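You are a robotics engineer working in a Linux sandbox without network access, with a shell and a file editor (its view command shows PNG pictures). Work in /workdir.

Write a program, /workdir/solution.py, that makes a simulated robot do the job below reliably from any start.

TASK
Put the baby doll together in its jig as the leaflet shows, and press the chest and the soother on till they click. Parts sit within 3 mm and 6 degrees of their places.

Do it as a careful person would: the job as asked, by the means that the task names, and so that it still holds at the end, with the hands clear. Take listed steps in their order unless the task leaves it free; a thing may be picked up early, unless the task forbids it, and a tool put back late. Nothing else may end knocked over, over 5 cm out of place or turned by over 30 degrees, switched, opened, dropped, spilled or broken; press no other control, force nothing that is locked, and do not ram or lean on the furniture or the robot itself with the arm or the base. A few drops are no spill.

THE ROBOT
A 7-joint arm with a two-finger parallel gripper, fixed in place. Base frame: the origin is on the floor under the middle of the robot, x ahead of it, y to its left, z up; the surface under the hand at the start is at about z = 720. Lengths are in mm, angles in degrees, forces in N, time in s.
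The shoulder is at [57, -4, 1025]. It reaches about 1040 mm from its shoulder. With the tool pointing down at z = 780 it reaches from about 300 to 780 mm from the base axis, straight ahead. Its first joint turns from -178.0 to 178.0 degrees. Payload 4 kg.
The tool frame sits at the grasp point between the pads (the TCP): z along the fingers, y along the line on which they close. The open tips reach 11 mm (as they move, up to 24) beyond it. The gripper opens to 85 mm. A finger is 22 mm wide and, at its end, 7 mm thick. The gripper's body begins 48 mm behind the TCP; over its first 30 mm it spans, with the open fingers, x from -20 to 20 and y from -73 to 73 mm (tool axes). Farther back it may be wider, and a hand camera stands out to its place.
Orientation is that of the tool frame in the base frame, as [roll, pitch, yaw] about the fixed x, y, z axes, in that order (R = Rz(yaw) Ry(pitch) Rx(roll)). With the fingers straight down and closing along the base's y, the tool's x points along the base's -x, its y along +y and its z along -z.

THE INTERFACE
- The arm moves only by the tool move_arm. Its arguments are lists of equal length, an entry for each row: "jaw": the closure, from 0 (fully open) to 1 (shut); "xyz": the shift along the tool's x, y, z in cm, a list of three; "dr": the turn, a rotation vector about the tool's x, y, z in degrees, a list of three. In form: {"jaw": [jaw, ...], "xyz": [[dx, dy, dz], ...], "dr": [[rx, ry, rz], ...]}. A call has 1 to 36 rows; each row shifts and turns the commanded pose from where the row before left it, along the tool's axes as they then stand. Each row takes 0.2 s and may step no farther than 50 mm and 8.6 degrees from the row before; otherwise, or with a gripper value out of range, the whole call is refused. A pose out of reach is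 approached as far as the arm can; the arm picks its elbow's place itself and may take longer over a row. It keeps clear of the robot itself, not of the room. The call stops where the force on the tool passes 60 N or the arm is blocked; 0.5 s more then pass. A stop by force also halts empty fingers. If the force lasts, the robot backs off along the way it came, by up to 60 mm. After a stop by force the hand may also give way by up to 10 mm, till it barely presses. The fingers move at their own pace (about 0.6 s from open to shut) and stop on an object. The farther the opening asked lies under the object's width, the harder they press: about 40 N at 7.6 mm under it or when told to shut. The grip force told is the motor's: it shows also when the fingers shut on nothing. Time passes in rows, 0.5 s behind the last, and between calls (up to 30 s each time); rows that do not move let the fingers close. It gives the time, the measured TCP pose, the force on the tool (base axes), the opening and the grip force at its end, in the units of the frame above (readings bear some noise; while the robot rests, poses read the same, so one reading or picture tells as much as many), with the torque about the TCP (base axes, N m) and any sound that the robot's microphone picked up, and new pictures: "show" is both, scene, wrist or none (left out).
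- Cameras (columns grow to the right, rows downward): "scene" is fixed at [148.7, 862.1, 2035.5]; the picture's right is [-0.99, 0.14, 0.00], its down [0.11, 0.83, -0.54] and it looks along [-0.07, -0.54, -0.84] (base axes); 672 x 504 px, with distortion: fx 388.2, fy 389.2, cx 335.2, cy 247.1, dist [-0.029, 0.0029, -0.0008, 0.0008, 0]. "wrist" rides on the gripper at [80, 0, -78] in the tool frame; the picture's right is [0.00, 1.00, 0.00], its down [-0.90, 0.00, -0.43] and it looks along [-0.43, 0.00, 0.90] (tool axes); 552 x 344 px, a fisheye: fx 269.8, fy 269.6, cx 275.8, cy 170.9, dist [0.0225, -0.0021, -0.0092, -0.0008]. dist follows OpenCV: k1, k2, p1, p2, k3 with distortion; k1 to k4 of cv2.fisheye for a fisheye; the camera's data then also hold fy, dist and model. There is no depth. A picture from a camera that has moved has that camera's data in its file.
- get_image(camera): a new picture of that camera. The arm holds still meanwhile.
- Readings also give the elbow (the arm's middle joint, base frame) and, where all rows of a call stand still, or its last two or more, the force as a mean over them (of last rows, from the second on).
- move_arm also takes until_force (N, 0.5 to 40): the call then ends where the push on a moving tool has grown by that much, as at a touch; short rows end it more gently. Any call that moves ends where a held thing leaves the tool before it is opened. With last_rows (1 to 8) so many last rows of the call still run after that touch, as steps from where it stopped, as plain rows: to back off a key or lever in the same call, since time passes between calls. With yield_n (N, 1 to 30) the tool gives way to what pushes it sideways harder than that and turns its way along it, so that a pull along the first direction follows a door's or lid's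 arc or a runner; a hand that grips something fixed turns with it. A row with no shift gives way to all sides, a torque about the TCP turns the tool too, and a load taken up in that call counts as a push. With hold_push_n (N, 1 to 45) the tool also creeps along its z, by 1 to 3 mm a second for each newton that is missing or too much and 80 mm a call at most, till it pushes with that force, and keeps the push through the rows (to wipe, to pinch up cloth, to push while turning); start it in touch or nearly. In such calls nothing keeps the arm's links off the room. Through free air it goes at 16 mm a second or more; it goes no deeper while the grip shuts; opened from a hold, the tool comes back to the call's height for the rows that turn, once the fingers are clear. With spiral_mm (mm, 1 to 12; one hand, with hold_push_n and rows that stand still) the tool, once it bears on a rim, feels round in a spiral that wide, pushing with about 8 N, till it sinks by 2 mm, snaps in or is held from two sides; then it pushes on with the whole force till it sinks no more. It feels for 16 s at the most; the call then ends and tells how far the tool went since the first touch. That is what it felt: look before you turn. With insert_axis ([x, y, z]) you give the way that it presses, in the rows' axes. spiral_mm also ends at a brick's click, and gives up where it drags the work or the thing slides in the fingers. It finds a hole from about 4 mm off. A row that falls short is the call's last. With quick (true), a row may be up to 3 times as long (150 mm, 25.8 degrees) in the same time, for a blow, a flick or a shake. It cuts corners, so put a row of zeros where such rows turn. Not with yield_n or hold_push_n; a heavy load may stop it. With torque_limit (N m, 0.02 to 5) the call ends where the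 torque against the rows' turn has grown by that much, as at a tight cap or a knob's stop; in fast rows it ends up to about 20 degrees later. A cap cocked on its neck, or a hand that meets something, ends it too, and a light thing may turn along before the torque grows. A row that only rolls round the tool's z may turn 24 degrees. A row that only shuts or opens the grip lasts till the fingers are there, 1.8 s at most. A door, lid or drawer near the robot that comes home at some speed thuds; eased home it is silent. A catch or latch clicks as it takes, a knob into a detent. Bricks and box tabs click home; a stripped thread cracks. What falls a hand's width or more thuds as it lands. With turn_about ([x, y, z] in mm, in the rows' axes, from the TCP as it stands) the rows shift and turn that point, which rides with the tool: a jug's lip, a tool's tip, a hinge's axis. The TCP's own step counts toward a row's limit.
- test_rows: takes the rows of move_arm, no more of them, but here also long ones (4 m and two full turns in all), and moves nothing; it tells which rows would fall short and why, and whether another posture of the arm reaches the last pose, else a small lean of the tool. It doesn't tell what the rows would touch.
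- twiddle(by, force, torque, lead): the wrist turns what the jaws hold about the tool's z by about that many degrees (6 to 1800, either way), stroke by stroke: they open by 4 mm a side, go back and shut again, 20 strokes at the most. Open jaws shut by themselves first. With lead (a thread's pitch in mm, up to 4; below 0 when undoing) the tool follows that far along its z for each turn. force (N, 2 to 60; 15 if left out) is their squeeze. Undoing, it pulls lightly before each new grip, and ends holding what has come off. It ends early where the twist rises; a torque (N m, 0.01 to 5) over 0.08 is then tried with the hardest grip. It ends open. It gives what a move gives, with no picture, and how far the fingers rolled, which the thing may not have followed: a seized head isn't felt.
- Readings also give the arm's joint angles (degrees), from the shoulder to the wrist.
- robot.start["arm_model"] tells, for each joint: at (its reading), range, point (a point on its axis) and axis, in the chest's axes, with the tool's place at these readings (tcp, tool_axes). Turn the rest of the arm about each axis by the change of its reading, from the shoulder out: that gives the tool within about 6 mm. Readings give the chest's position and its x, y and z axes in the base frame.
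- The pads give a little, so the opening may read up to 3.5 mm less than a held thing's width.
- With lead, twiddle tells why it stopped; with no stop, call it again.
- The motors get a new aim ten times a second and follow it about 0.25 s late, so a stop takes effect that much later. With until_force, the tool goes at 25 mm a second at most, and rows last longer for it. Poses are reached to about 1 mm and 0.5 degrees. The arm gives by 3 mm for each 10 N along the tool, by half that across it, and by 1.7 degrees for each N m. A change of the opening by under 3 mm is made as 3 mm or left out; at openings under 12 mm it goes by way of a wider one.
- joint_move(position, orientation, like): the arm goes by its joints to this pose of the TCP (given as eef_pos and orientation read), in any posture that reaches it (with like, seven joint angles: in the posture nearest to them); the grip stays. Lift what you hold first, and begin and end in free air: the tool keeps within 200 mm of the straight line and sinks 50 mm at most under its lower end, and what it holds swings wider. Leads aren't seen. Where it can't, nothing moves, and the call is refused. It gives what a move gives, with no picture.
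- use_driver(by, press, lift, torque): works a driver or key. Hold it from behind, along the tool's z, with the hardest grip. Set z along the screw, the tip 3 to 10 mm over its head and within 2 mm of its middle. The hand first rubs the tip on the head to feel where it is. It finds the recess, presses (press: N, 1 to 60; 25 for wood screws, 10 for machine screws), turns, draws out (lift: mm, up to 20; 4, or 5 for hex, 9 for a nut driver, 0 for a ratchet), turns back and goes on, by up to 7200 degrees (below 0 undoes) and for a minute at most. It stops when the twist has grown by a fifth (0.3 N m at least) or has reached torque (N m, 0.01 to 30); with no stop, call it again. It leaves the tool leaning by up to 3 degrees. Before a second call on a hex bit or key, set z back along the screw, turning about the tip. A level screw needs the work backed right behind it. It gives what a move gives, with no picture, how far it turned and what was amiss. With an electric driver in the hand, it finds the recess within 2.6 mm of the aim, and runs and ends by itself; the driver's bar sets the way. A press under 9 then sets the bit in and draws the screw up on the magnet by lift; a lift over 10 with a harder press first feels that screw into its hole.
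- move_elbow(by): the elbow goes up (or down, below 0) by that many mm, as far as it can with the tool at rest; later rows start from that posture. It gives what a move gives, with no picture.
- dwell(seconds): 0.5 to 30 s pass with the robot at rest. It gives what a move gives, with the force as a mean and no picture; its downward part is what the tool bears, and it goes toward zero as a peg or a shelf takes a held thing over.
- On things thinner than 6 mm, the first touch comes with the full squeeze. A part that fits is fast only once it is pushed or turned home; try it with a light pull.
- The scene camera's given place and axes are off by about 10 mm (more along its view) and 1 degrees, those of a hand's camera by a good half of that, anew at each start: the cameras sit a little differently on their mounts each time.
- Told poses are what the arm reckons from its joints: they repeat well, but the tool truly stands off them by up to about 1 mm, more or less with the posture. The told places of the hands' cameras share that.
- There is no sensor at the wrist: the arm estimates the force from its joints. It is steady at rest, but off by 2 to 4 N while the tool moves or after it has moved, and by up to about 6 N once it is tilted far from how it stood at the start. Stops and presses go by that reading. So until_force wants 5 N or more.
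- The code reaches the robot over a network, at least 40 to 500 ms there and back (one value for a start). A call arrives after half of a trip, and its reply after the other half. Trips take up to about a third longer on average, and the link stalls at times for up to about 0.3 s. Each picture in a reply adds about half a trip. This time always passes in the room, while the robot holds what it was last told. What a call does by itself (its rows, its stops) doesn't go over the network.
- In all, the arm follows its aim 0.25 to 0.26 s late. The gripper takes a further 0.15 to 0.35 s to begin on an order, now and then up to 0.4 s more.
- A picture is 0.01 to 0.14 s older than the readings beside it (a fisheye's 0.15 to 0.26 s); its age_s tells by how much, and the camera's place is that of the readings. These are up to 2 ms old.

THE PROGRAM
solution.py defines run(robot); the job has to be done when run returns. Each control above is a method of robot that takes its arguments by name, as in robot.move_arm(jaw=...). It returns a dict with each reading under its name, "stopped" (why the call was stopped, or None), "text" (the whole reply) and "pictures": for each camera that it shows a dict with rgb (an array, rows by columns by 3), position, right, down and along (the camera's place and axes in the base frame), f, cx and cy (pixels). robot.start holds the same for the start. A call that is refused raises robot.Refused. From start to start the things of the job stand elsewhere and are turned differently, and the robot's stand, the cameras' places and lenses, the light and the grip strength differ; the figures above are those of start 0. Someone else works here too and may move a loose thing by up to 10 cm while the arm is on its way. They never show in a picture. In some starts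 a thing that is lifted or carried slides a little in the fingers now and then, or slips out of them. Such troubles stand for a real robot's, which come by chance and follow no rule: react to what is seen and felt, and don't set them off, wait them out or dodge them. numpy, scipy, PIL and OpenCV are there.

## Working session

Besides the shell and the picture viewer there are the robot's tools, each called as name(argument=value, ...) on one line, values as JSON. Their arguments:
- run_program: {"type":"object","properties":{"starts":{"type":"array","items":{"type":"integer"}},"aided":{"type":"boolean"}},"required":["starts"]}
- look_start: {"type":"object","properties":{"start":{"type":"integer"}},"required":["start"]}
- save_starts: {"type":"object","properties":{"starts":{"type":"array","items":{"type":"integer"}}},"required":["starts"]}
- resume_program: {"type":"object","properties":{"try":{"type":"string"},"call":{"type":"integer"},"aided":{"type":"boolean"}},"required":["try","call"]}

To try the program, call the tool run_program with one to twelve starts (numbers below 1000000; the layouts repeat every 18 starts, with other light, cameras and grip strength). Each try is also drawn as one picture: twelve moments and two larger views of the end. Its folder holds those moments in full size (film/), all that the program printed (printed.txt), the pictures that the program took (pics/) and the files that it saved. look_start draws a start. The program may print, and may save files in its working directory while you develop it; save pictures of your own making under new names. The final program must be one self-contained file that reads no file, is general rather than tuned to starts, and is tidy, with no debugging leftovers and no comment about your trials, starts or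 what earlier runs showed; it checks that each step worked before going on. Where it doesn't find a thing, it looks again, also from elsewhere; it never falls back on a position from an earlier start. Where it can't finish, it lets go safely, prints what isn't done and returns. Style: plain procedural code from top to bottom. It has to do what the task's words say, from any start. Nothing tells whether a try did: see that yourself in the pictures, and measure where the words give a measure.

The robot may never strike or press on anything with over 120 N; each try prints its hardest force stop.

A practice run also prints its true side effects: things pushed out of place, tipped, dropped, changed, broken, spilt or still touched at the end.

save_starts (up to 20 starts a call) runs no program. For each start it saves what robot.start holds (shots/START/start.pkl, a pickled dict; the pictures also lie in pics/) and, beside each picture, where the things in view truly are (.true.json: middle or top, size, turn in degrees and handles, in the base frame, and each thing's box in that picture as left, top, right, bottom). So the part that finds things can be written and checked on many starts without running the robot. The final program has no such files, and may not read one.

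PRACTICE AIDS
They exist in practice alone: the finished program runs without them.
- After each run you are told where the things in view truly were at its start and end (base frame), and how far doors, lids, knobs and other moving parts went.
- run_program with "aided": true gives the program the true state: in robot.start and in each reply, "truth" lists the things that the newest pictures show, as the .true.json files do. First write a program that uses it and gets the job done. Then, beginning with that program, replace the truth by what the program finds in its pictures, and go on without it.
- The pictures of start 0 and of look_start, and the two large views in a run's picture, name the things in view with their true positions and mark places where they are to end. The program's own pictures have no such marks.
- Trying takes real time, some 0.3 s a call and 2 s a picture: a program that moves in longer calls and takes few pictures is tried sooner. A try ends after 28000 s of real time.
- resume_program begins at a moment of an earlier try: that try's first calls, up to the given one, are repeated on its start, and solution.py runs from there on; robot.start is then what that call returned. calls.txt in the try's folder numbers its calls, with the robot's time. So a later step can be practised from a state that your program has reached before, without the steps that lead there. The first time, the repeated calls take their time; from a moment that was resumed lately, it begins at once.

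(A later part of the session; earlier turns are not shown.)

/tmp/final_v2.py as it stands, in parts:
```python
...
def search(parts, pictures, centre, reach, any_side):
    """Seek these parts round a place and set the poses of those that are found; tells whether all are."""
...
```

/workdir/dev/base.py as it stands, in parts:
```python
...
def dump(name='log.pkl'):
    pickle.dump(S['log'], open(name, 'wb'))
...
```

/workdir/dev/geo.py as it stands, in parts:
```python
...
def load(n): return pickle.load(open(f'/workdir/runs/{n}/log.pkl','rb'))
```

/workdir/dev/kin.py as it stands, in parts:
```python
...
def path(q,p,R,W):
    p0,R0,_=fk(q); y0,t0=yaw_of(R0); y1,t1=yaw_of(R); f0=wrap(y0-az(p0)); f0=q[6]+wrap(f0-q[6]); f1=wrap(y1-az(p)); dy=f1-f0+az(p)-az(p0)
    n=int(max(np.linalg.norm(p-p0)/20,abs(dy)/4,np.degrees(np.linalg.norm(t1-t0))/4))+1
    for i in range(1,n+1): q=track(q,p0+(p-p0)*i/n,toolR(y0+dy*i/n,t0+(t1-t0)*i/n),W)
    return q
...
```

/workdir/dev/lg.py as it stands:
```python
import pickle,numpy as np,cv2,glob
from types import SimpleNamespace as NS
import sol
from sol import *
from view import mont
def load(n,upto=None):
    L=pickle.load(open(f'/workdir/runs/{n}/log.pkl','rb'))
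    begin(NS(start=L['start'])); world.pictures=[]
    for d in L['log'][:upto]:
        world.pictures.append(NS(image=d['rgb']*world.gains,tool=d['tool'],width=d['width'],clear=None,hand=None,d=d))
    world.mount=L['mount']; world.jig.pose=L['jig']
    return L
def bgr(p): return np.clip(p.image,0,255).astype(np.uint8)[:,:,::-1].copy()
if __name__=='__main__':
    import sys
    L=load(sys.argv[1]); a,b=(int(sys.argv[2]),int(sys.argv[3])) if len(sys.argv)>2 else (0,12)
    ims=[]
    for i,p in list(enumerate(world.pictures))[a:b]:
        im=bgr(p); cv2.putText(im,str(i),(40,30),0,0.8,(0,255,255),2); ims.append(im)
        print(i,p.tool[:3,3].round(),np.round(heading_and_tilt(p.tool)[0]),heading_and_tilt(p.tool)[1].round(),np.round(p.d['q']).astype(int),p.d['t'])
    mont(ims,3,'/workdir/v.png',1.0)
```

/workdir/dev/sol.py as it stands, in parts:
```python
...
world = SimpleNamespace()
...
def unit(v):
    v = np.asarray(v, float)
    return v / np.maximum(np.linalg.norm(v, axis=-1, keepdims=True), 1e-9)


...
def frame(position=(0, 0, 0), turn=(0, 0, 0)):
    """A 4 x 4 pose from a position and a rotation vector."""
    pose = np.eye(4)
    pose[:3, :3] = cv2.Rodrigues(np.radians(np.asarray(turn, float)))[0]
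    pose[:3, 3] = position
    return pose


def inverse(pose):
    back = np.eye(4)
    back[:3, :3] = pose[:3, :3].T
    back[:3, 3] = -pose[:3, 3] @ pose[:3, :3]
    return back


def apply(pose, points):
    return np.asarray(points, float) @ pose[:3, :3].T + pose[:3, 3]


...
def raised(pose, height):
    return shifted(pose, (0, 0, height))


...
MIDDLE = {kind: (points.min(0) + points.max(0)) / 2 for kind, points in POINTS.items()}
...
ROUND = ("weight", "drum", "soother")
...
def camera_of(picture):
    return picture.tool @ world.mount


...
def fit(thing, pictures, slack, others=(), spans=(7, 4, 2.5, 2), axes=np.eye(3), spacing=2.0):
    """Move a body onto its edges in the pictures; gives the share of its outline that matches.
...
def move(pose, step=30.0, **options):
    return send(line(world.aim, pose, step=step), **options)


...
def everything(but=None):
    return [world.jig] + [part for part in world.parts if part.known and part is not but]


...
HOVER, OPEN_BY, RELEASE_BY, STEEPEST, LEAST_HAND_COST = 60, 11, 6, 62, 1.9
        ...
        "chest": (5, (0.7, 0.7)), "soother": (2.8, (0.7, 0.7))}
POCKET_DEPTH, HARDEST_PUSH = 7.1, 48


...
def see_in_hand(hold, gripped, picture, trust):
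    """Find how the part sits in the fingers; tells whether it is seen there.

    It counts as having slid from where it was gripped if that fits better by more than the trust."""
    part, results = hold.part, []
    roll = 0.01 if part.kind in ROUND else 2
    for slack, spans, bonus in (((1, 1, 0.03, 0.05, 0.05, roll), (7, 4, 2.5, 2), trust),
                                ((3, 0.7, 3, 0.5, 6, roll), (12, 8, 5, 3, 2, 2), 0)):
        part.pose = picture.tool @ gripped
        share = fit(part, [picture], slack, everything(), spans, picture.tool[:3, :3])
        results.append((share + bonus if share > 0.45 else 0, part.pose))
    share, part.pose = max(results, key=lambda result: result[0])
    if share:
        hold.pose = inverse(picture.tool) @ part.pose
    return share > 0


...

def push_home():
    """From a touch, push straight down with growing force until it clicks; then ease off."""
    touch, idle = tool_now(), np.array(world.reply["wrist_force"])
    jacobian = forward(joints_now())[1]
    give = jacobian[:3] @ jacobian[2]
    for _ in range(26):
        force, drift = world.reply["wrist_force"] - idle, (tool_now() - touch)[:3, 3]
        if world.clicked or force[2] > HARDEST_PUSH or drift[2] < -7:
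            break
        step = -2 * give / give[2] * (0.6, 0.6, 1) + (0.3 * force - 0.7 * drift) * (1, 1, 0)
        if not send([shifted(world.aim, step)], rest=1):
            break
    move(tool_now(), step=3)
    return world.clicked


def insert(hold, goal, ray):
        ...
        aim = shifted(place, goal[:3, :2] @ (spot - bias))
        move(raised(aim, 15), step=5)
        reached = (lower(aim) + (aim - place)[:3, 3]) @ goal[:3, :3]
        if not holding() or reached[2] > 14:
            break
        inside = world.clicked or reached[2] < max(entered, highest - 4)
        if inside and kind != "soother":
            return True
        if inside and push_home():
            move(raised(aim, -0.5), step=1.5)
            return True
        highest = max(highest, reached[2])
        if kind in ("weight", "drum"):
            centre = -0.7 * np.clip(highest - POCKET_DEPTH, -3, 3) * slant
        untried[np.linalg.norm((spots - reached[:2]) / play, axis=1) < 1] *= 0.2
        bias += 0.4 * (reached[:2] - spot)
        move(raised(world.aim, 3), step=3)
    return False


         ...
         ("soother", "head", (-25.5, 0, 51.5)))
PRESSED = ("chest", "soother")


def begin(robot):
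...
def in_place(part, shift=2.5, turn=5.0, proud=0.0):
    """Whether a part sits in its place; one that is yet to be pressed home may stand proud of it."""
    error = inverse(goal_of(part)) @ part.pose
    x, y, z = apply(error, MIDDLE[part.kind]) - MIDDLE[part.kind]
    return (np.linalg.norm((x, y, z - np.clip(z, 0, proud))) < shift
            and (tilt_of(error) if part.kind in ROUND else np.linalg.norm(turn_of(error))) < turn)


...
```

```bash
cd /workdir && cat > solution.py <<'E'
import numpy as np
def show(r):
    print(r["time_s"], r["eef_pos"], r["orientation"], "F", r["wrist_force"], "w", r["width"], r["grasp_force"], [l for l in r["text"].splitlines() if "heard" in l], r["stopped"])
    for t in r.get("truth") or []:
        if t["name"] in ("soother", "doll head"): print("    ", {k: t[k] for k in ("name", "centre", "yaw", "tilt") if k in t})
def run(robot):
    show(robot.start)
    show(robot.move_arm(jaw=[1], xyz=[[0, 0, 0]], dr=[[0, 0, 0]], show="wrist"))
E
```

```text
(no output)
```

resume_program(try="027_start137", call=381, aided=true)

```text
start 137: the program ran to its end; ended at 786 s after 1 calls; force stops 0; side effects: kit head is still touched; kit soother is still touched; picture: runs/030_start137/film.png
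truly, at the start (base frame, mm): doll back middle [414.0, 201.0, 732.0], turned -121.0 degrees; right doll leg middle [449.0, -68.0, 736.0], turned -30.0 degrees; right doll arm middle [512.0, 37.0, 729.0], turned 171.0 degrees; left doll leg middle [619.0, -183.0, 736.0], turned -108.0 degrees; left doll arm middle [769.0, 154.0, 729.0], turned -21.0 degrees; doll head middle [562.0, 372.0, 750.0], turned -117.0 degrees; steel weight middle [774.0, 5.0, 733.0], turned 13.0 degrees; voice drum middle [687.0, -78.0, 733.0], turned 3.0 degrees; doll chest middle [656.0, 278.0, 728.0], turned 95.0 degrees; leaflet middle [927.0, 159.0, 853.0], turned -90.0 degrees
truly, at the end (base frame, mm): doll back middle [659.0, 93.0, 745.0], turned -91.0 degrees; right doll leg middle [639.0, 18.0, 752.0], turned -90.0 degrees; right doll arm middle [611.0, 129.0, 748.0], turned -88.0 degrees; left doll leg middle [678.0, 18.0, 752.0], turned -90.0 degrees; left doll arm middle [707.0, 129.0, 748.0], turned -91.0 degrees; doll head middle [658.0, 160.0, 756.0], turned -89.0 degrees; doll chest middle [659.0, 93.0, 761.0], turned -91.0 degrees; soother middle [658.0, 144.0, 791.0], turned -63.0 degrees; leaflet middle [927.0, 159.0, 853.0], turned -90.0 degrees; parts holder middle [738.0, -145.0, 726.0], turned -90.0 degrees; headboard middle [648.0, -295.0, 773.0], turned -90.0 degrees
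785.5 [657.3, 135.4, 798.2] [-178.8, 23.1, -89.4] F [2.5, 0.1, 23.3] w 13.2 39.5 [] None
     {'name': 'doll head', 'centre': [658.0, 160.0, 756.0], 'yaw': -89.0, 'tilt': 3}
     {'name': 'soother', 'centre': [658.0, 144.0, 791.0], 'yaw': -63.0, 'tilt': 7}
786.4 [657.3, 135.4, 798.2] [-178.8, 23.2, -89.4] F [2.5, 0.1, 23.4] w 13.2 39.6 [] None
     {'name': 'doll head', 'centre': [658.0, 160.0, 756.0], 'yaw': -89.0, 'tilt': 2}
     {'name': 'soother', 'centre': [658.0, 144.0, 791.0], 'yaw': -63.0, 'tilt': 7}
```

resume_program(try="027_start137", call=519, aided=true)

```text
start 137: the program ran to its end; ended at 963 s after 1 calls; force stops 0; side effects: kit head is still touched; kit soother is still touched; picture: runs/031_start137/film.png
truly, at the start (base frame, mm): doll back middle [414.0, 201.0, 732.0], turned -121.0 degrees; right doll leg middle [449.0, -68.0, 736.0], turned -30.0 degrees; right doll arm middle [512.0, 37.0, 729.0], turned 171.0 degrees; left doll leg middle [619.0, -183.0, 736.0], turned -108.0 degrees; left doll arm middle [769.0, 154.0, 729.0], turned -21.0 degrees; doll head middle [562.0, 372.0, 750.0], turned -117.0 degrees; steel weight middle [774.0, 5.0, 733.0], turned 13.0 degrees; voice drum middle [687.0, -78.0, 733.0], turned 3.0 degrees; doll chest middle [656.0, 278.0, 728.0], turned 95.0 degrees; leaflet middle [927.0, 159.0, 853.0], turned -90.0 degrees
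truly, at the end (base frame, mm): doll back middle [658.0, 93.0, 745.0], turned -91.0 degrees; right doll leg middle [636.0, 20.0, 752.0], turned -93.0 degrees; right doll arm middle [616.0, 135.0, 748.0], turned -105.0 degrees; left doll leg middle [681.0, 20.0, 752.0], turned -84.0 degrees; left doll arm middle [699.0, 135.0, 748.0], turned -73.0 degrees; doll head middle [660.0, 160.0, 756.0], turned -92.0 degrees; doll chest middle [658.0, 93.0, 761.0], turned -91.0 degrees; soother middle [660.0, 142.0, 791.0], turned -62.0 degrees; leaflet middle [927.0, 159.0, 853.0], turned -90.0 degrees; parts holder middle [738.0, -145.0, 726.0], turned -90.0 degrees; headboard middle [648.0, -295.0, 773.0], turned -90.0 degrees
962.5 [659.6, 133.7, 797.5] [-179.2, 23.4, -89.5] F [1.0, -2.2, 29.3] w 13.5 39.6 [] None
     {'name': 'doll head', 'centre': [660.0, 160.0, 756.0], 'yaw': -92.0, 'tilt': 1}
     {'name': 'soother', 'centre': [660.0, 142.0, 791.0], 'yaw': -62.0, 'tilt': 9}
963.3 [659.6, 133.8, 797.5] [-179.1, 23.4, -89.5] F [1.2, -1.9, 28.7] w 13.5 39.7 [] None
     {'name': 'doll head', 'centre': [660.0, 160.0, 756.0], 'yaw': -92.0, 'tilt': 1}
     {'name': 'soother', 'centre': [660.0, 142.0, 791.0], 'yaw': -62.0, 'tilt': 9}
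```

```bash
cd /workdir && cp /tmp/final_v2.py solution.py && cat > dev/s1.py <<'E'
import glob,re,numpy as np,collections
rows=[];ins=[]
for f in sorted(glob.glob('/workdir/runs/*/trace.txt')):
    run=f.split('/')[-2]
    if run[:3]<'012': continue
    L=open(f).read().splitlines(); cur=None; buf=[]
    for l in L:
        m=re.search(r'PICK (.*) True',l)
        if m: cur=m.group(1); buf=[]
        buf.append(l)
        if 'INSERT soother' in l:
            lows=[(eval(re.search(r'lower (\[.*?\]) F',x).group(1)),eval(re.search(r'F (\[.*?\])',x).group(1))) for x in buf if '  lower [' in x]
            push=[eval(re.search(r'\] (\[[^\]]*\])$',x).group(1)) for x in buf if 'PUSH' in x]
            snap=[(re.search(r'send (\w+)',x).group(1),eval(re.search(r' F (\[.*?\])',x).group(1))[2]) for x in buf if 'snap' in x]
            ins.append((run,'True' in l,[a[0][2] for a in lows],lows[-1][1][2],snap,[('True' in x) for x in buf if 'PUSH' in x])); buf=[]
print(len(ins))
z=np.array([i[2][-1] for i in ins if i[1]]); print('entered z',np.percentile(z,[0,5,25,50,75,95,99,100]).round(2))
rim=[(i[0],i[2]) for i in ins if len(i[2])>1 or not i[1]]
for r in rim: print(r)
df=np.array([i[4][0][1]-i[3] for i in ins if i[1] and i[4]]); print('extra force at snap',np.percentile(df,[0,25,50,75,90,95,99,100]).round(1), collections.Counter(i[4][0][0] for i in ins if i[4]))
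print([(i[0],i[2],round(i[4][0][1]-i[3],1)) for i in ins if i[1] and i[4] and i[4][0][1]-i[3]>6])
print([i for i in ins if False in i[5]])
E
python3 dev/s1.py
```

```text
Traceback (most recent call last):
  File "/workdir/dev/s1.py", line 14, in <module>
    snap=[(re.search(r'send (\w+)',x).group(1),eval(re.search(r' F (\[.*?\])',x).group(1))[2]) for x in buf if 'snap' in x]
           ^^^^^^^^^^^^^^^^^^^^^^^^^^^^^^^^
AttributeError: 'NoneType' object has no attribute 'group'
```

```bash
cd /workdir && cat > dev/s2.py <<'E'
import glob,re,numpy as np,collections
R=collections.defaultdict(list)
for f in sorted(glob.glob('/workdir/runs/*/trace.txt')):
    run=f.split('/')[-2]
    if run[:3]<'012': continue
    L=[l for l in open(f) if 'fit see_in_hand' in l]
    for a,b in zip(L[::2],L[1::2]):
        m=[re.search(r'p(\d+)\]   fit see_in_hand (.*) 1 sc (\S+) mv (\[.*?\]) (\[.*?\]) ERR (\[.*?\])',x) for x in (a,b)]
        if not all(m): continue
        k=m[0].group(2).split()[-1]
        R[k].append((run,int(m[0].group(1)),float(m[0].group(3)),float(m[1].group(3)),np.array(eval(m[0].group(6))),np.array(eval(m[1].group(6))),np.array(eval(m[1].group(4))),np.array(eval(m[1].group(5)))))
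for k,rows in R.items():
    tr=0.25 if k in('weight','drum','soother') else 0.1
    sl=[r for r in rows if r[3]>0.45 and (r[3]>r[2]+tr or r[2]<=0.45)]
    big=[r for r in rows if np.linalg.norm(r[4])>2.2]
    print(k,len(rows),'slid chosen',len(sl),'truly off >2.2',len(big),'none',sum(max(r[2],r[3])<=0.45 for r in rows))
    if k in('weight','drum','soother'):
        for r in rows:
            if any(r is x for x in sl+big): print('    ',r[0],r[1],r[2],r[3],'err1',r[4],'err2',r[5],'mv',r[6],r[7])
E
python3 dev/s2.py
```

```text
back 94 slid chosen 13 truly off >2.2 6 none 0
weight 130 slid chosen 1 truly off >2.2 4 none 0
     015_start16 33 0.92 0.96 err1 [-1.2  0.8 -2.5] err2 [-1.8  1.1 -3.3] mv [-0.6  0.3 -0.7] [-0.2 -0.3 -0. ]
     015_start16 34 0.97 0.96 err1 [-1.4  0.7 -2.6] err2 [-2.1  1.1 -3.4] mv [-0.7  0.2 -0.9] [-0.3 -0.3  0. ]
     017_start1 66 0.71 0.92 err1 [ 1.5 -0.6  1.8] err2 [-0.6  0.6 -1.3] mv [-1.5  1.  -3.1] [-2.3 -3.6 -0. ]
     021_start116 82 0.72 0.83 err1 [1.3 2.  2.7] err2 [-0.7 -1.5 -3. ] mv [-1.1 -1.9 -5.7] [ 4.2 -2.4  0. ]
     022_start115 62 0.49 0.9 err1 [ 0.4  0.8 -0.7] err2 [-0.1 -0.3 -1.3] mv [-0.8 -1.5 -0.6] [-5.1  3.  -0.1]
drum 56 slid chosen 0 truly off >2.2 0 none 0
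leg 119 slid chosen 32 truly off >2.2 2 none 1
arm 114 slid chosen 0 truly off >2.2 1 none 0
head 56 slid chosen 5 truly off >2.2 1 none 0
chest 56 slid chosen 3 truly off >2.2 3 none 0
soother 66 slid chosen 1 truly off >2.2 0 none 6
     018_start25 334 0.45 0.6 err1 [ 1.1  1.5 -0.2] err2 [ 1.3  0.6 -1.6] mv [ 0.2  0.1 -1.4] [-3.3 -0.  -0. ]
```

```bash
cd /workdir && sed -i "s/for x in buf if 'snap' in x\]/for x in buf if 'snap' in x and ' send ' in x]/" dev/s1.py && python3 dev/s1.py; python3 - <<'E'
import glob,re,numpy as np
rows=[]
for f in sorted(glob.glob('/workdir/runs/*/trace.txt')):
    run=f.split('/')[-2]
    if run[:3]<'012': continue
    L=[l for l in open(f) if 'fit see_in_hand soother' in l]
    for a,b in zip(L[::2],L[1::2]):
        m=[re.search(r'p(\d+)\]   fit see_in_hand (.*) 1 sc (\S+) mv (\[.*?\]) (\[.*?\])(?: ERR (\[.*?\]))?',x) for x in (a,b)]
        rows.append((run,m[0].group(1),float(m[0].group(3)),float(m[1].group(3)),m[0].group(6),m[1].group(4)))
print(len(rows), np.percentile([r[2] for r in rows],[5,10,25,50,75]))
for r in rows:
    if r[2]<0.6 or r[3]-r[2]>0.14: print(r)
E
```

```text
74
entered z [-2.38 -1.5  -1.04 -0.55 -0.06  1.46  2.23  2.76]
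('014_start0', [4.67, 0.48])
('017_start15', [2.91, 3.82, 4.11, 4.02])
('017_start15', [5.71, 5.51, 5.41, 5.62])
('017_start15', [-3.29, -3.4, -2.5, -1.4])
('018_start25', [3.19, 3.09, 2.99, 3.19])
('018_start25', [2.77, -5.03, -6.03, -5.74])
('018_start25', [5.03, 5.14, 4.93, 5.04])
('018_start25', [3.72, 3.61, 3.71, 3.61])
('018_start25', [8.36, 8.36, 8.46, 7.97])
('018_start25', [8.11, 8.11, 7.81, 7.51])
('018_start25', [6.83, 6.94, 7.24, 7.54])
('018_start25', [5.13, 5.33, 5.03, 5.24])
('018_start25', [8.98, 8.78, 8.78, 8.58])
('018_start25', [8.47, 8.67, 8.27, 8.57])
('018_start25', [7.45, 7.55, 7.35, 7.65])
('018_start25', [7.6, 7.8, 7.3, 7.8])
('018_start25', [18.55])
('019_start104', [5.94, 5.64, 1.34])
('019_start105', [4.72, 4.92, 4.51, 5.12])
('020_start113', [4.19, 4.28, 4.09, 4.29])
('020_start113', [3.78, 4.09, 4.09, 3.99])
('021_start25', [4.01, 0.01])
extra force at snap [0.  0.  0.  3.1 4.4 5.2 5.5 5.7] Counter({'lower': 33, 'g': 21, 'push_home': 1, 'move': 1})
[]
[('017_start15', False, [-3.29, -3.4, -2.5, -1.4], -2.1, [], [False, False, False, False]), ('018_start25', False, [2.77, -5.03, -6.03, -5.74], 3.6, [], [False, False, False, False])]
79 [0.369 0.458 0.585 0.71  0.89 ]
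('015_start14', '95', 0.59, 0.64, '[0.3, -0.2, -0.3]', '[-0.0, 0.2, -0.4]')
('017_start1', '132', 0.56, 0.62, '[-0.7, 0.5, 0.5]', '[-0.2, -0.7, -1.3]')
('017_start15', '118', 0.37, 0.44, '[-0.1, 0.5, -0.2]', '[0.2, 0.7, -0.1]')
('018_start23', '354', 0.23, 0.33, '[-0.2, -0.8, -0.7]', '[-0.0, 0.2, -0.5]')
('018_start25', '334', 0.45, 0.6, '[1.1, 1.5, -0.2]', '[0.2, 0.1, -1.4]')
('018_start25', '335', 0.48, 0.6, '[0.4, 0.8, -1.1]', '[-0.1, 0.0, -1.5]')
('018_start25', '341', 0.47, 0.53, '[0.3, 1.1, -0.6]', '[0.0, 0.0, -1.6]')
('018_start25', '342', 0.46, 0.49, '[1.0, 0.8, -0.8]', '[0.1, 0.1, -1.5]')
('018_start25', '361', 0.57, 0.68, '[0.8, -0.6, -0.4]', '[0.2, 0.9, -0.7]')
('018_start25', '394', 0.85, 1.0, '[-0.1, -1.4, 0.9]', '[1.4, 0.8, -0.9]')
('019_start103', '115', 0.36, 0.5, None, '[0.0, -1.0, -1.2]')
('019_start104', '113', 0.58, 0.62, None, '[-0.1, 0.2, -1.4]')
('019_start109', '132', 0.54, 0.57, None, '[-0.1, 1.1, -1.2]')
('020_start113', '212', 0.46, 0.48, '[-0.3, 1.6, -0.2]', '[-0.1, 1.3, 0.5]')
('020_start116', '221', 0.54, 0.58, '[-0.2, 0.7, -0.1]', '[0.0, -0.1, -0.3]')
('021_start112', '209', 0.35, 0.38, '[-0.5, 1.1, 0.4]', '[0.0, 0.5, 0.4]')
('021_start116', '252', 0.4, 0.3, '[-0.9, 0.9, -1.1]', '[-0.3, -0.1, 2.0]')
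('024_start47', '297', 0.47, 0.38, '[0.2, 1.0, 0.4]', '[0.4, 1.3, 0.5]')
('024_start49', '201', 0.46, 0.4, '[0.0, 0.8, 0.6]', '[0.6, 1.5, 0.4]')
('024_start51', '242', 0.52, 0.59, '[-0.6, -0.5, -0.5]', '[0.1, -0.9, -1.2]')
('025_start47', '240', 0.45, 0.39, '[0.7, 0.7, 0.6]', '[0.2, 1.0, 0.4]')
('028_start137', '171', 0.79, 0.94, '[0.4, -0.6, -0.6]', '[0.6, 2.1, -2.1]')
('028_start139', '122', 0.33, 0.32, '[0.2, 1.3, -0.1]', '[-0.5, 0.9, -0.4]')
```

```bash
cd /workdir && cat > solution.py <<'E'
import numpy as np
from scipy.spatial.transform import Rotation
def show(r):
    print(r["time_s"], r["eef_pos"], "F", r["wrist_force"], "w", r["width"], r["grasp_force"], [l for l in r["text"].splitlines() if "heard" in l], r["stopped"])
    print("    ", [(t["name"], t["centre"], t["tilt"]) for t in r.get("truth") or [] if t["name"] in ("soother", "doll head", "doll back")])
def run(robot):
    r = robot.start; show(r)
    R = Rotation.from_euler("xyz", r["orientation"], degrees=True).as_matrix()
    for k in range(4):
        show(robot.move_arm(jaw=[1, 1], xyz=[(R.T @ [0, 0, 0.5]).tolist(), [0, 0, 0]], dr=[[0, 0, 0]] * 2, show="wrist"))
E
python3 - <<'E'
import glob,re,numpy as np
for kind in ('head','back','jig'):
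    v=[float(m.group(1)) for f in glob.glob('/workdir/runs/*/trace.txt') if f.split('/')[-2][:3]>='012' for m in re.finditer(r'fit sighted '+kind+r' 1 sc (\S+)',open(f).read())]
    print(kind,len(v),np.percentile(v,[0,1,5,25,50]).round(2),sorted(v)[:6])
E
```

```text
head 69 [0.   0.03 0.56 0.67 0.81] [0.0, 0.04, 0.52, 0.55, 0.57, 0.59]
back 578 [0.   0.21 0.56 0.76 0.85] [0.0, 0.0, 0.0, 0.0, 0.0, 0.0]
jig 72 [0.67 0.68 0.73 0.77 0.82] [0.67, 0.69, 0.72, 0.73, 0.73, 0.73]
```

resume_program(try="027_start137", call=521, aided=true)

```text
start 137: the program ran to its end; ended at 970 s after 4 calls; force stops 0; side effects: kit head is still touched; kit soother is still touched; picture: runs/032_start137/film.png
truly, at the start (base frame, mm): doll back middle [414.0, 201.0, 732.0], turned -121.0 degrees; right doll leg middle [449.0, -68.0, 736.0], turned -30.0 degrees; right doll arm middle [512.0, 37.0, 729.0], turned 171.0 degrees; left doll leg middle [619.0, -183.0, 736.0], turned -108.0 degrees; left doll arm middle [769.0, 154.0, 729.0], turned -21.0 degrees; doll head middle [562.0, 372.0, 750.0], turned -117.0 degrees; steel weight middle [774.0, 5.0, 733.0], turned 13.0 degrees; voice drum middle [687.0, -78.0, 733.0], turned 3.0 degrees; doll chest middle [656.0, 278.0, 728.0], turned 95.0 degrees; leaflet middle [927.0, 159.0, 853.0], turned -90.0 degrees
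truly, at the end (base frame, mm): doll back middle [658.0, 96.0, 754.0], turned -91.0 degrees; right doll leg middle [636.0, 23.0, 752.0], turned -92.0 degrees; right doll arm middle [616.0, 137.0, 761.0], turned -105.0 degrees; left doll leg middle [679.0, 23.0, 752.0], turned -87.0 degrees; left doll arm middle [701.0, 136.0, 763.0], turned -78.0 degrees; doll head middle [659.0, 160.0, 780.0], turned -92.0 degrees; doll chest middle [658.0, 92.0, 770.0], turned -90.0 degrees; soother middle [658.0, 139.0, 813.0], turned -62.0 degrees; leaflet middle [927.0, 159.0, 853.0], turned -90.0 degrees; parts holder middle [738.0, -145.0, 726.0], turned -90.0 degrees; headboard middle [648.0, -295.0, 773.0], turned -90.0 degrees
965.7 [657.4, 130.5, 799.6] F [1.6, 2.1, -2.8] w 13.5 39.6 [] None
     [('doll back', [658.0, 92.0, 745.0], 0), ('doll head', [658.0, 159.0, 759.0], 6), ('soother', [658.0, 139.0, 793.0], 9)]
966.7 [657.5, 129.5, 805.1] F [1.0, -0.1, -3.4] w 13.5 39.7 [] None
     [('doll back', [658.0, 92.0, 747.0], 4), ('doll head', [658.0, 158.0, 765.0], 7), ('soother', [658.0, 138.0, 798.0], 9)]
967.8 [658.4, 130.3, 810.5] F [-0.2, 0.6, -3.7] w 13.5 40.1 [] None
     [('doll back', [658.0, 94.0, 749.0], 8), ('doll head', [659.0, 159.0, 771.0], 7), ('soother', [659.0, 139.0, 804.0], 9)]
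968.9 [658.1, 129.9, 815.3] F [0.8, 1.4, -3.3] w 13.5 39.6 [] None
     [('doll back', [658.0, 94.0, 752.0], 12), ('doll head', [659.0, 159.0, 775.0], 7), ('soother', [658.0, 139.0, 809.0], 9)]
970.0 [658.2, 130.2, 819.6] F [1.0, 0.8, -3.7] w 13.5 39.9 [] None
     [('doll back', [658.0, 96.0, 754.0], 15), ('doll head', [659.0, 160.0, 780.0], 9), ('soother', [658.0, 139.0, 813.0], 9)]
```

```bash
cd /workdir && cat > solution.py <<'E'
import numpy as np
from scipy.spatial.transform import Rotation
def run(robot):
    r = robot.start
    R = Rotation.from_euler("xyz", r["orientation"], degrees=True).as_matrix()
    for k in range(17):
        r = robot.move_arm(jaw=[1, 1], xyz=[(R.T @ [0, 0, -0.2]).tolist(), [0, 0, 0]], dr=[[0, 0, 0]] * 2)
        print(r["eef_pos"], r["wrist_force"], r["width"])
E
```

```text
(no output)
```

resume_program(try="027_start137", call=364, aided=true)

```text
start 137: the program ran to its end; ended at 786 s after 17 calls; force stops 0; side effects: kit soother is still touched; kit soother does not stay where it was left; kit head does not stay where it was left; picture: runs/033_start137/film.png
truly, at the start (base frame, mm): doll back middle [414.0, 201.0, 732.0], turned -121.0 degrees; right doll leg middle [449.0, -68.0, 736.0], turned -30.0 degrees; right doll arm middle [512.0, 37.0, 729.0], turned 171.0 degrees; left doll leg middle [619.0, -183.0, 736.0], turned -108.0 degrees; left doll arm middle [769.0, 154.0, 729.0], turned -21.0 degrees; doll head middle [562.0, 372.0, 750.0], turned -117.0 degrees; steel weight middle [774.0, 5.0, 733.0], turned 13.0 degrees; voice drum middle [687.0, -78.0, 733.0], turned 3.0 degrees; doll chest middle [656.0, 278.0, 728.0], turned 95.0 degrees; leaflet middle [927.0, 159.0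, 853.0], turned -90.0 degrees
truly, at the end (base frame, mm): doll back middle [659.0, 93.0, 745.0], turned -91.0 degrees; right doll leg middle [638.0, 19.0, 752.0], turned -91.0 degrees; right doll arm middle [611.0, 129.0, 748.0], turned -87.0 degrees; left doll leg middle [679.0, 19.0, 752.0], turned -89.0 degrees; left doll arm middle [707.0, 129.0, 748.0], turned -91.0 degrees; doll head middle [666.0, 160.0, 756.0], turned -96.0 degrees; doll chest middle [659.0, 94.0, 761.0], turned -91.0 degrees; soother middle [673.0, 144.0, 789.0], turned -70.0 degrees; leaflet middle [927.0, 159.0, 853.0], turned -90.0 degrees; parts holder middle [738.0, -145.0, 726.0], turned -90.0 degrees; headboard middle [648.0, -295.0, 773.0], turned -90.0 degrees
[659.3, 138.1, 812.1] [-0.6, 1.8, 2.0] 13.2
[660.7, 138.1, 811.9] [-0.1, 1.6, 3.8] 13.2
[661.4, 138.0, 811.8] [0.3, 1.4, 6.2] 13.2
[661.9, 137.9, 811.7] [0.2, 1.3, 8.7] 13.2
[662.0, 138.0, 811.9] [0.2, 1.3, 11.4] 13.2
[662.8, 137.6, 811.8] [0.1, 0.9, 14.4] 13.2
[663.0, 137.6, 811.8] [0.4, 0.9, 15.7] 13.2
[663.7, 137.8, 811.6] [0.6, 0.5, 18.5] 13.2
[664.6, 137.5, 811.8] [0.7, -0.4, 21.1] 13.2
[665.1, 137.3, 811.7] [1.1, -0.6, 23.6] 13.2
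[666.9, 136.9, 811.3] [1.7, -1.8, 25.1] 13.2
[667.1, 136.9, 811.1] [1.6, -1.3, 26.9] 13.2
[668.5, 136.6, 811.1] [2.8, -1.5, 30.0] 13.2
[669.3, 136.5, 810.8] [3.3, -1.4, 31.6] 13.2
[670.3, 136.4, 810.4] [4.4, -2.5, 32.3] 13.2
[671.8, 136.2, 810.2] [5.2, -2.6, 34.4] 13.2
[672.7, 136.1, 809.6] [6.5, -2.7, 34.8] 13.2
```

```bash
cd /workdir && cp -r src /tmp/src_027 && python3 - <<'E'
p='src/8_handling.py'; s=open(p).read()
def rep(a,b):
    global s
    assert s.count(a)==1,a
    s=s.replace(a,b)
rep('''POCKET_DEPTH, HARDEST_PUSH = 7.1, 48
''','''# How far above its place a round part stands when it lands on the rim.
RIMS = {"weight": 7.1, "drum": 7.1, "soother": 3.8}
# The hardest push with the shut finger tips, and the one that the pads' friction is sure to bear.
PRESSED, HELD_PUSH = {"chest": 48, "soother": 25}, 10
''')
rep('''def push_home():
    """From a touch, push straight down with growing force until it clicks; then ease off."""''','''def push_home(hardest):
    """From a touch, push straight down with growing force until it clicks; then ease off."""''')
rep("force[2] > HARDEST_PUSH","force[2] > hardest")
rep('''        if inside and push_home():
            move(raised(aim, -0.5), step=1.5)
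            return True
        highest = max(highest, reached[2])
        if kind in ("weight", "drum"):
            centre = -0.7 * np.clip(highest - POCKET_DEPTH, -3, 3) * slant
''','''        if inside:
            if push_home(HELD_PUSH):
                move(raised(aim, -0.5), step=1.5)
                return True
            entered = reached[2] - 2
        highest = max(highest, reached[2])
        if kind in RIMS:
            centre = -0.7 * np.clip(highest - RIMS[kind], -3, 3) * along * min(np.linalg.norm(slant), 1.3)
''')
rep('''        push_home()
        move(raised(world.aim, HOVER), step=10)''','''        push_home(PRESSED[part.kind])
        move(raised(world.aim, HOVER), step=10)''')
rep('''    It counts as having slid from where it was gripped if that fits better by more than the trust."""
    part, results = hold.part, []
    roll = 0.01 if part.kind in ROUND else 2
''','''    It counts as having slid from where it was gripped if that fits better by more than the trust.
    The round parts are too small to show their distance, and are taken to slide along the fingers."""
    part, results = hold.part, []
    roll, across = (0.01, 0.4) if part.kind in ROUND else (2, 3)
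''')
rep("((3, 0.7, 3, 0.5, 6, roll), (12","((across, 0.7, 3, 0.5, 6, roll), (12")
open(p,'w').write(s)
p='src/9_run.py'; s=open(p).read()
rep('''PRESSED = ("chest", "soother")
''','')
open(p,'w').write(s)
E
dev/build.sh; cat dev/h10.py; cat > dev/s3.py <<'E'
# in-hand fit of round parts, with simulated slides
from h10 import *
import sol,re,os,collections
from multiprocessing import Pool
NM={"weight":"steel weight","drum":"voice drum","soother":"soother"}
def see(part,gripped,picture,trust,across):
    res=[]
    for slack,spans,bonus in (((1,1,0.03,0.05,0.05,0.01),(7,4,2.5,2),trust),((across,0.7,3,0.5,6,0.01),(12,8,5,3,2,2),0)):
        part.pose=picture.tool@gripped
        sh=fit(part,[picture],slack,everything(),spans,picture.tool[:3,:3]); res.append((sh+bonus if sh>0.45 else 0,part.pose,sh))
    return max(res,key=lambda r:r[0]),res
def job(run):
    out=[]
    L=pickle.load(open(f'/workdir/runs/{run}/log.pkl','rb')); log=L['log']
    if not any(d['truth'] for d in log[-3:]): return out
    begin(NS(start=L['start'])); rng=np.random.default_rng(1)
    for n,kind in sorted(set(re.findall(r'p(\d+)\]   fit see_in_hand (weight|drum|soother)',open(f'/workdir/runs/{run}/trace.txt').read()))):
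        d=log[int(n)]; ts=[t for t in d['truth'] or [] if t['name']==NM[kind] and np.linalg.norm(t['centre']-d['tool'][:3,3])<40 and t['tilt']<5]
        if not ts: continue
        t=min(ts,key=lambda t:np.linalg.norm(t['centre']-d['tool'][:3,3]))
        world.mount=d['mount']; world.jig.pose=d['jig']
        for p,(_,pose) in zip(world.parts,d['parts']): p.pose=pose.copy(); p.known=True
        for p in world.parts: p.placed=in_place(p,5,15,4)
        part=next(p for p in world.parts if p.kind==kind and not p.placed)
        pic=NS(image=d['rgb']*world.gains,tool=d['tool'],width=d['width'],clear=None,hand=None)
        ray=unit(t['centre']-camera_of(pic)[:3,3])
        for slide in (0,3):
            g=inverse(pic.tool)@frame(t['centre']-MIDDLE[kind]+(0,0,slide)+rng.normal(size=3)*0.4)
            for across in (3,0.4,0.2):
                for trust in (0.25,0):
                    (sh,pose,_),res=see(part,g,pic,trust,across)
                    out.append((kind,slide,across,trust,sh>0,apply(pose,MIDDLE[kind])-t['centre'],run,n,ray,res[0][2],res[1][2],pic.tool[:3,:3].T@(apply(res[0][1],MIDDLE[kind])-apply(pic.tool@g,MIDDLE[kind]))))
    return out
if __name__=='__main__':
    runs=[r for r in sorted(os.listdir('/workdir/runs')) if r[:3]>='015' and os.path.exists(f'/workdir/runs/{r}/log.pkl') and os.path.exists(f'/workdir/runs/{r}/trace.txt')]
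    with Pool(2) as P: R=sum(P.map(job,runs),[])
    pickle.dump(R,open('/tmp/s3.pkl','wb'))
    G=collections.defaultdict(list)
    for r in R: G[r[:4]].append(r)
    for k in sorted(G):
        e=np.array([np.hypot(*r[5][:2]) for r in G[k] if r[4]]); print(k,len(G[k]),'unseen',len(G[k])-len(e),'lateral',np.percentile(e,[50,90,100]).round(1))
E
cd dev && time python3 s3.py
```

```text
2079 solution.py
from lg import *
import sys,time,sol
def at(run,n,kind,k=None):
    L=load(run); pics=world.pictures; d=L['log'][n+1]; world.mount=d['mount']; world.jig.pose=d['jig']
    for p,(_,pose) in zip(world.parts,d['parts']): p.pose=pose.copy(); p.known=True
    for p in world.parts: p.placed=in_place(p,5,15,4)
    world.pictures=pics[1:n+1]; world.views=pics[n-2:n+1]
    world.reply=dict(world.reply); world.reply['joint angles']=L['log'][n]['q']; world.aim=L['log'][n]['tool']
    return min((p for p in world.parts if p.kind==kind and not p.placed),key=lambda p:np.linalg.norm(middle(p)-L['log'][n]['tool'][:3,3])),L
def desc(pl):
    if not pl: return 'None'
    pick=tool_for(pl.hold,pl.hold.part.pose); place=tool_for(pl.hold,pl.goal)
    return f"pick {pick[:3,3].round()} h{heading_and_tilt(pick)[0]:.0f} t{180-tilt_of(pick):.0f} w{pl.hold.width} grip {inverse(pl.hold.pose)[:3,3].round()} place {place[:3,3].round()} t{180-tilt_of(place):.0f} parttilt {tilt_of(pl.goal):.0f} out {unit(pl.goal[:2,2])@outward(place[:3,3])[:2]:.1f}"
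if __name__=='__main__':
    for run,n,kind in (('020_start112',85,'weight'),('020_start21',215,'soother'),('020_start113',196,'soother'),('020_start113',224,'soother'),('020_start115',224,'soother'),('020_start115',52,'weight'),('018_start23',343,'soother'),('018_start21',311,'soother'),('019_start101',68,'drum')):
        p,_=at(run,n,kind); t=time.time(); print(run,n,kind,round(tilt_of(p.pose)),desc(plan_transfer(p)),round(time.time()-t),flush=True)
    for run,n,reach in (('020_start117',66,240),('020_start117',69,130),('020_start115',69,130)):
        p,L=at(run,n,'weight'); c=[apply(L['log'][k]['parts'][world.parts.index(p)][1],MIDDLE['weight']) for k in (n,)][0]
        c={66:np.array((540,70,750.)),69:c}[n] if '117' in run else np.array((676,-154,750.))
        print(run,n,search([p],world.views,c,reach,True),middle(p).round(),round(tilt_of(p.pose)),[t['centre'] for t in L['log'][n]['truth'] if 'weight' in t['name']])
('drum', 0, 0.2, 0) 55 unseen 0 lateral [0.4 0.9 1.9]
('drum', 0, 0.2, 0.25) 55 unseen 0 lateral [0.7 1.1 1.9]
('drum', 0, 0.4, 0) 55 unseen 0 lateral [0.4 0.9 1.1]
('drum', 0, 0.4, 0.25) 55 unseen 0 lateral [0.7 1.1 1.9]
('drum', 0, 3, 0) 55 unseen 0 lateral [0.7 1.1 1.9]
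('drum', 0, 3, 0.25) 55 unseen 0 lateral [0.7 1.1 1.9]
('drum', 3, 0.2, 0) 55 unseen 0 lateral [0.7 1.1 2.1]
('drum', 3, 0.2, 0.25) 55 unseen 0 lateral [0.7 1.2 3.8]
('drum', 3, 0.4, 0) 55 unseen 0 lateral [0.6 1.  1.4]
('drum', 3, 0.4, 0.25) 55 unseen 0 lateral [0.6 1.1 3.8]
('drum', 3, 3, 0) 55 unseen 0 lateral [0.8 1.3 1.8]
('drum', 3, 3, 0.25) 55 unseen 0 lateral [0.8 1.3 1.8]
('soother', 0, 0.2, 0) 60 unseen 7 lateral [0.6 1.1 1.8]
('soother', 0, 0.2, 0.25) 60 unseen 7 lateral [0.7 1.  1.4]
('soother', 0, 0.4, 0) 60 unseen 5 lateral [0.6 1.1 1.8]
('soother', 0, 0.4, 0.25) 60 unseen 5 lateral [0.7 1.  1.4]
('soother', 0, 3, 0) 60 unseen 6 lateral [0.8 1.4 2.4]
('soother', 0, 3, 0.25) 60 unseen 6 lateral [0.7 1.1 2.4]
('soother', 3, 0.2, 0) 60 unseen 8 lateral [0.7 2.9 4.4]
('soother', 3, 0.2, 0.25) 60 unseen 8 lateral [1.1 3.  4.4]
('soother', 3, 0.4, 0) 60 unseen 8 lateral [0.7 3.  4.2]
('soother', 3, 0.4, 0.25) 60 unseen 8 lateral [1.1 2.8 4.2]
('soother', 3, 3, 0) 60 unseen 7 lateral [0.7 1.3 2.3]
('soother', 3, 3, 0.25) 60 unseen 7 lateral [0.8 2.2 2.8]
('weight', 0, 0.2, 0) 95 unseen 0 lateral [0.4 1.1 1.7]
('weight', 0, 0.2, 0.25) 95 unseen 0 lateral [0.6 1.4 1.9]
('weight', 0, 0.4, 0) 95 unseen 0 lateral [0.4 1.1 1.8]
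('weight', 0, 0.4, 0.25) 95 unseen 0 lateral [0.6 1.4 1.9]
('weight', 0, 3, 0) 95 unseen 0 lateral [0.7 2.2 4.4]
('weight', 0, 3, 0.25) 95 unseen 0 lateral [0.6 1.4 1.9]
('weight', 3, 0.2, 0) 95 unseen 0 lateral [0.4 0.9 3.1]
('weight', 3, 0.2, 0.25) 95 unseen 0 lateral [2.  2.9 3.5]
('weight', 3, 0.4, 0) 95 unseen 0 lateral [0.4 0.9 1.3]
('weight', 3, 0.4, 0.25) 95 unseen 0 lateral [2.  2.8 3.5]
('weight', 3, 3, 0) 95 unseen 0 lateral [0.8 1.8 4.5]
('weight', 3, 3, 0.25) 95 unseen 0 lateral [1.8 2.8 3.5]
real	1m3.083s
user	1m42.227s
sys	0m2.770s
```

```bash
cd /workdir/dev && cat > s4.py <<'E'
from h10 import *
import glob,re,os
for f in sorted(glob.glob('/workdir/runs/*/trace.txt')):
    run=f.split('/')[-2]
    if run[:3]<'012' or not os.path.exists(f'/workdir/runs/{run}/log.pkl'): continue
    L=[l for l in open(f) if 'fit see_in_hand' in l]; log=None; last=-9
    for a,b in zip(L[::2],L[1::2]):
        m=re.search(r'p(\d+)\]   fit see_in_hand (.*) 1 sc (\S+) mv (\[.*?\]) (\[.*?\]) ERR (\[.*?\]).*truetilt (\d+)',b)
        if not m: continue
        n=int(m.group(1)); rep=n==last+1; last=n
        s=np.array(eval(m.group(4)))-eval(m.group(6))
        if np.linalg.norm(s)>2.2 and not rep and float(m.group(3))>0.45:
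            log=log or pickle.load(open(f'/workdir/runs/{run}/log.pkl','rb'))['log']; T=log[n]['tool']
            print(run,n,m.group(2),'world',s.round(1),'tool',(s@T[:3,:3]).round(1),'down in tool',(-T[2,:3]).round(2),'tilt',m.group(7))
E
python3 s4.py
```

```text
015_start1 56 left leg world [ 0.7 -1.6 -1.7] tool [-1.7 -0.   1.7] down in tool [0.   0.01 1.  ] tilt 1
015_start11 52 left leg world [ 1.5 -1.9  0.8] tool [-2.3  0.6 -0.8] down in tool [-0. -0.  1.] tilt 1
015_start17 36 back world [ 0.2  0.  -7.2] tool [-0.2 -0.1  7.2] down in tool [-0.  0.  1.] tilt 3
015_start17 77 back world [ 0.   0.1 -6.3] tool [-0.1  0.1  6.3] down in tool [ 0. -0.  1.] tilt 1
016_start3 94 head world [-0.1  0.6 -2.3] tool [ 0.6 -0.1  2.3] down in tool [-0. -0.  1.] tilt 11
016_start8 115 left arm world [2.3 0.  0.8] tool [ 2.3 -0.1 -0.8] down in tool [-0. -0.  1.] tilt 0
020_start114 43 back world [ 0.2 -2.4 -6.2] tool [-0.4 -0.2  6.6] down in tool [-0.41  0.    0.91] tilt 3
021_start114 43 back world [ 0.2 -0.1 -6.4] tool [-2.5 -0.2  5.9] down in tool [-0.41 -0.01  0.91] tilt 2
021_start115 165 left arm world [1.6 0.6 1.6] tool [ 1.9 -0.7 -1.2] down in tool [-0.21 -0.01  0.98] tilt 5
021_start116 82 weight world [-0.4 -0.4 -2.7] tool [-0.6 -0.2  2.7] down in tool [-0. -0.  1.] tilt 0
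021_start25 234 chest world [ 0.   1.3 -7.1] tool [4.1 0.1 6. ] down in tool [0.4  0.01 0.91] tilt 3
022_start21 235 chest world [ 0.2  2.3 -0.2] tool [-2.3 -0.2  0.2] down in tool [ 0.   -0.01  1.  ] tilt 0
022_start35 209 left arm world [ 0.9 -2.2  0.3] tool [2.2 0.8 0.7] down in tool [-0.41 -0.01  0.91] tilt 2
024_start48 175 left arm world [1.9 1.  1.1] tool [ 1.8 -1.1 -1.1] down in tool [-0.   -0.01  1.  ] tilt 0
028_start137 16 back world [-0.3 -0.1 -6.7] tool [-0.1 -0.3  6.7] down in tool [-0.  0.  1.] tilt 2
028_start137 161 chest world [-0.5  0.3 -3.6] tool [ 0.3 -0.5  3.6] down in tool [ 0. -0.  1.] tilt 3
```

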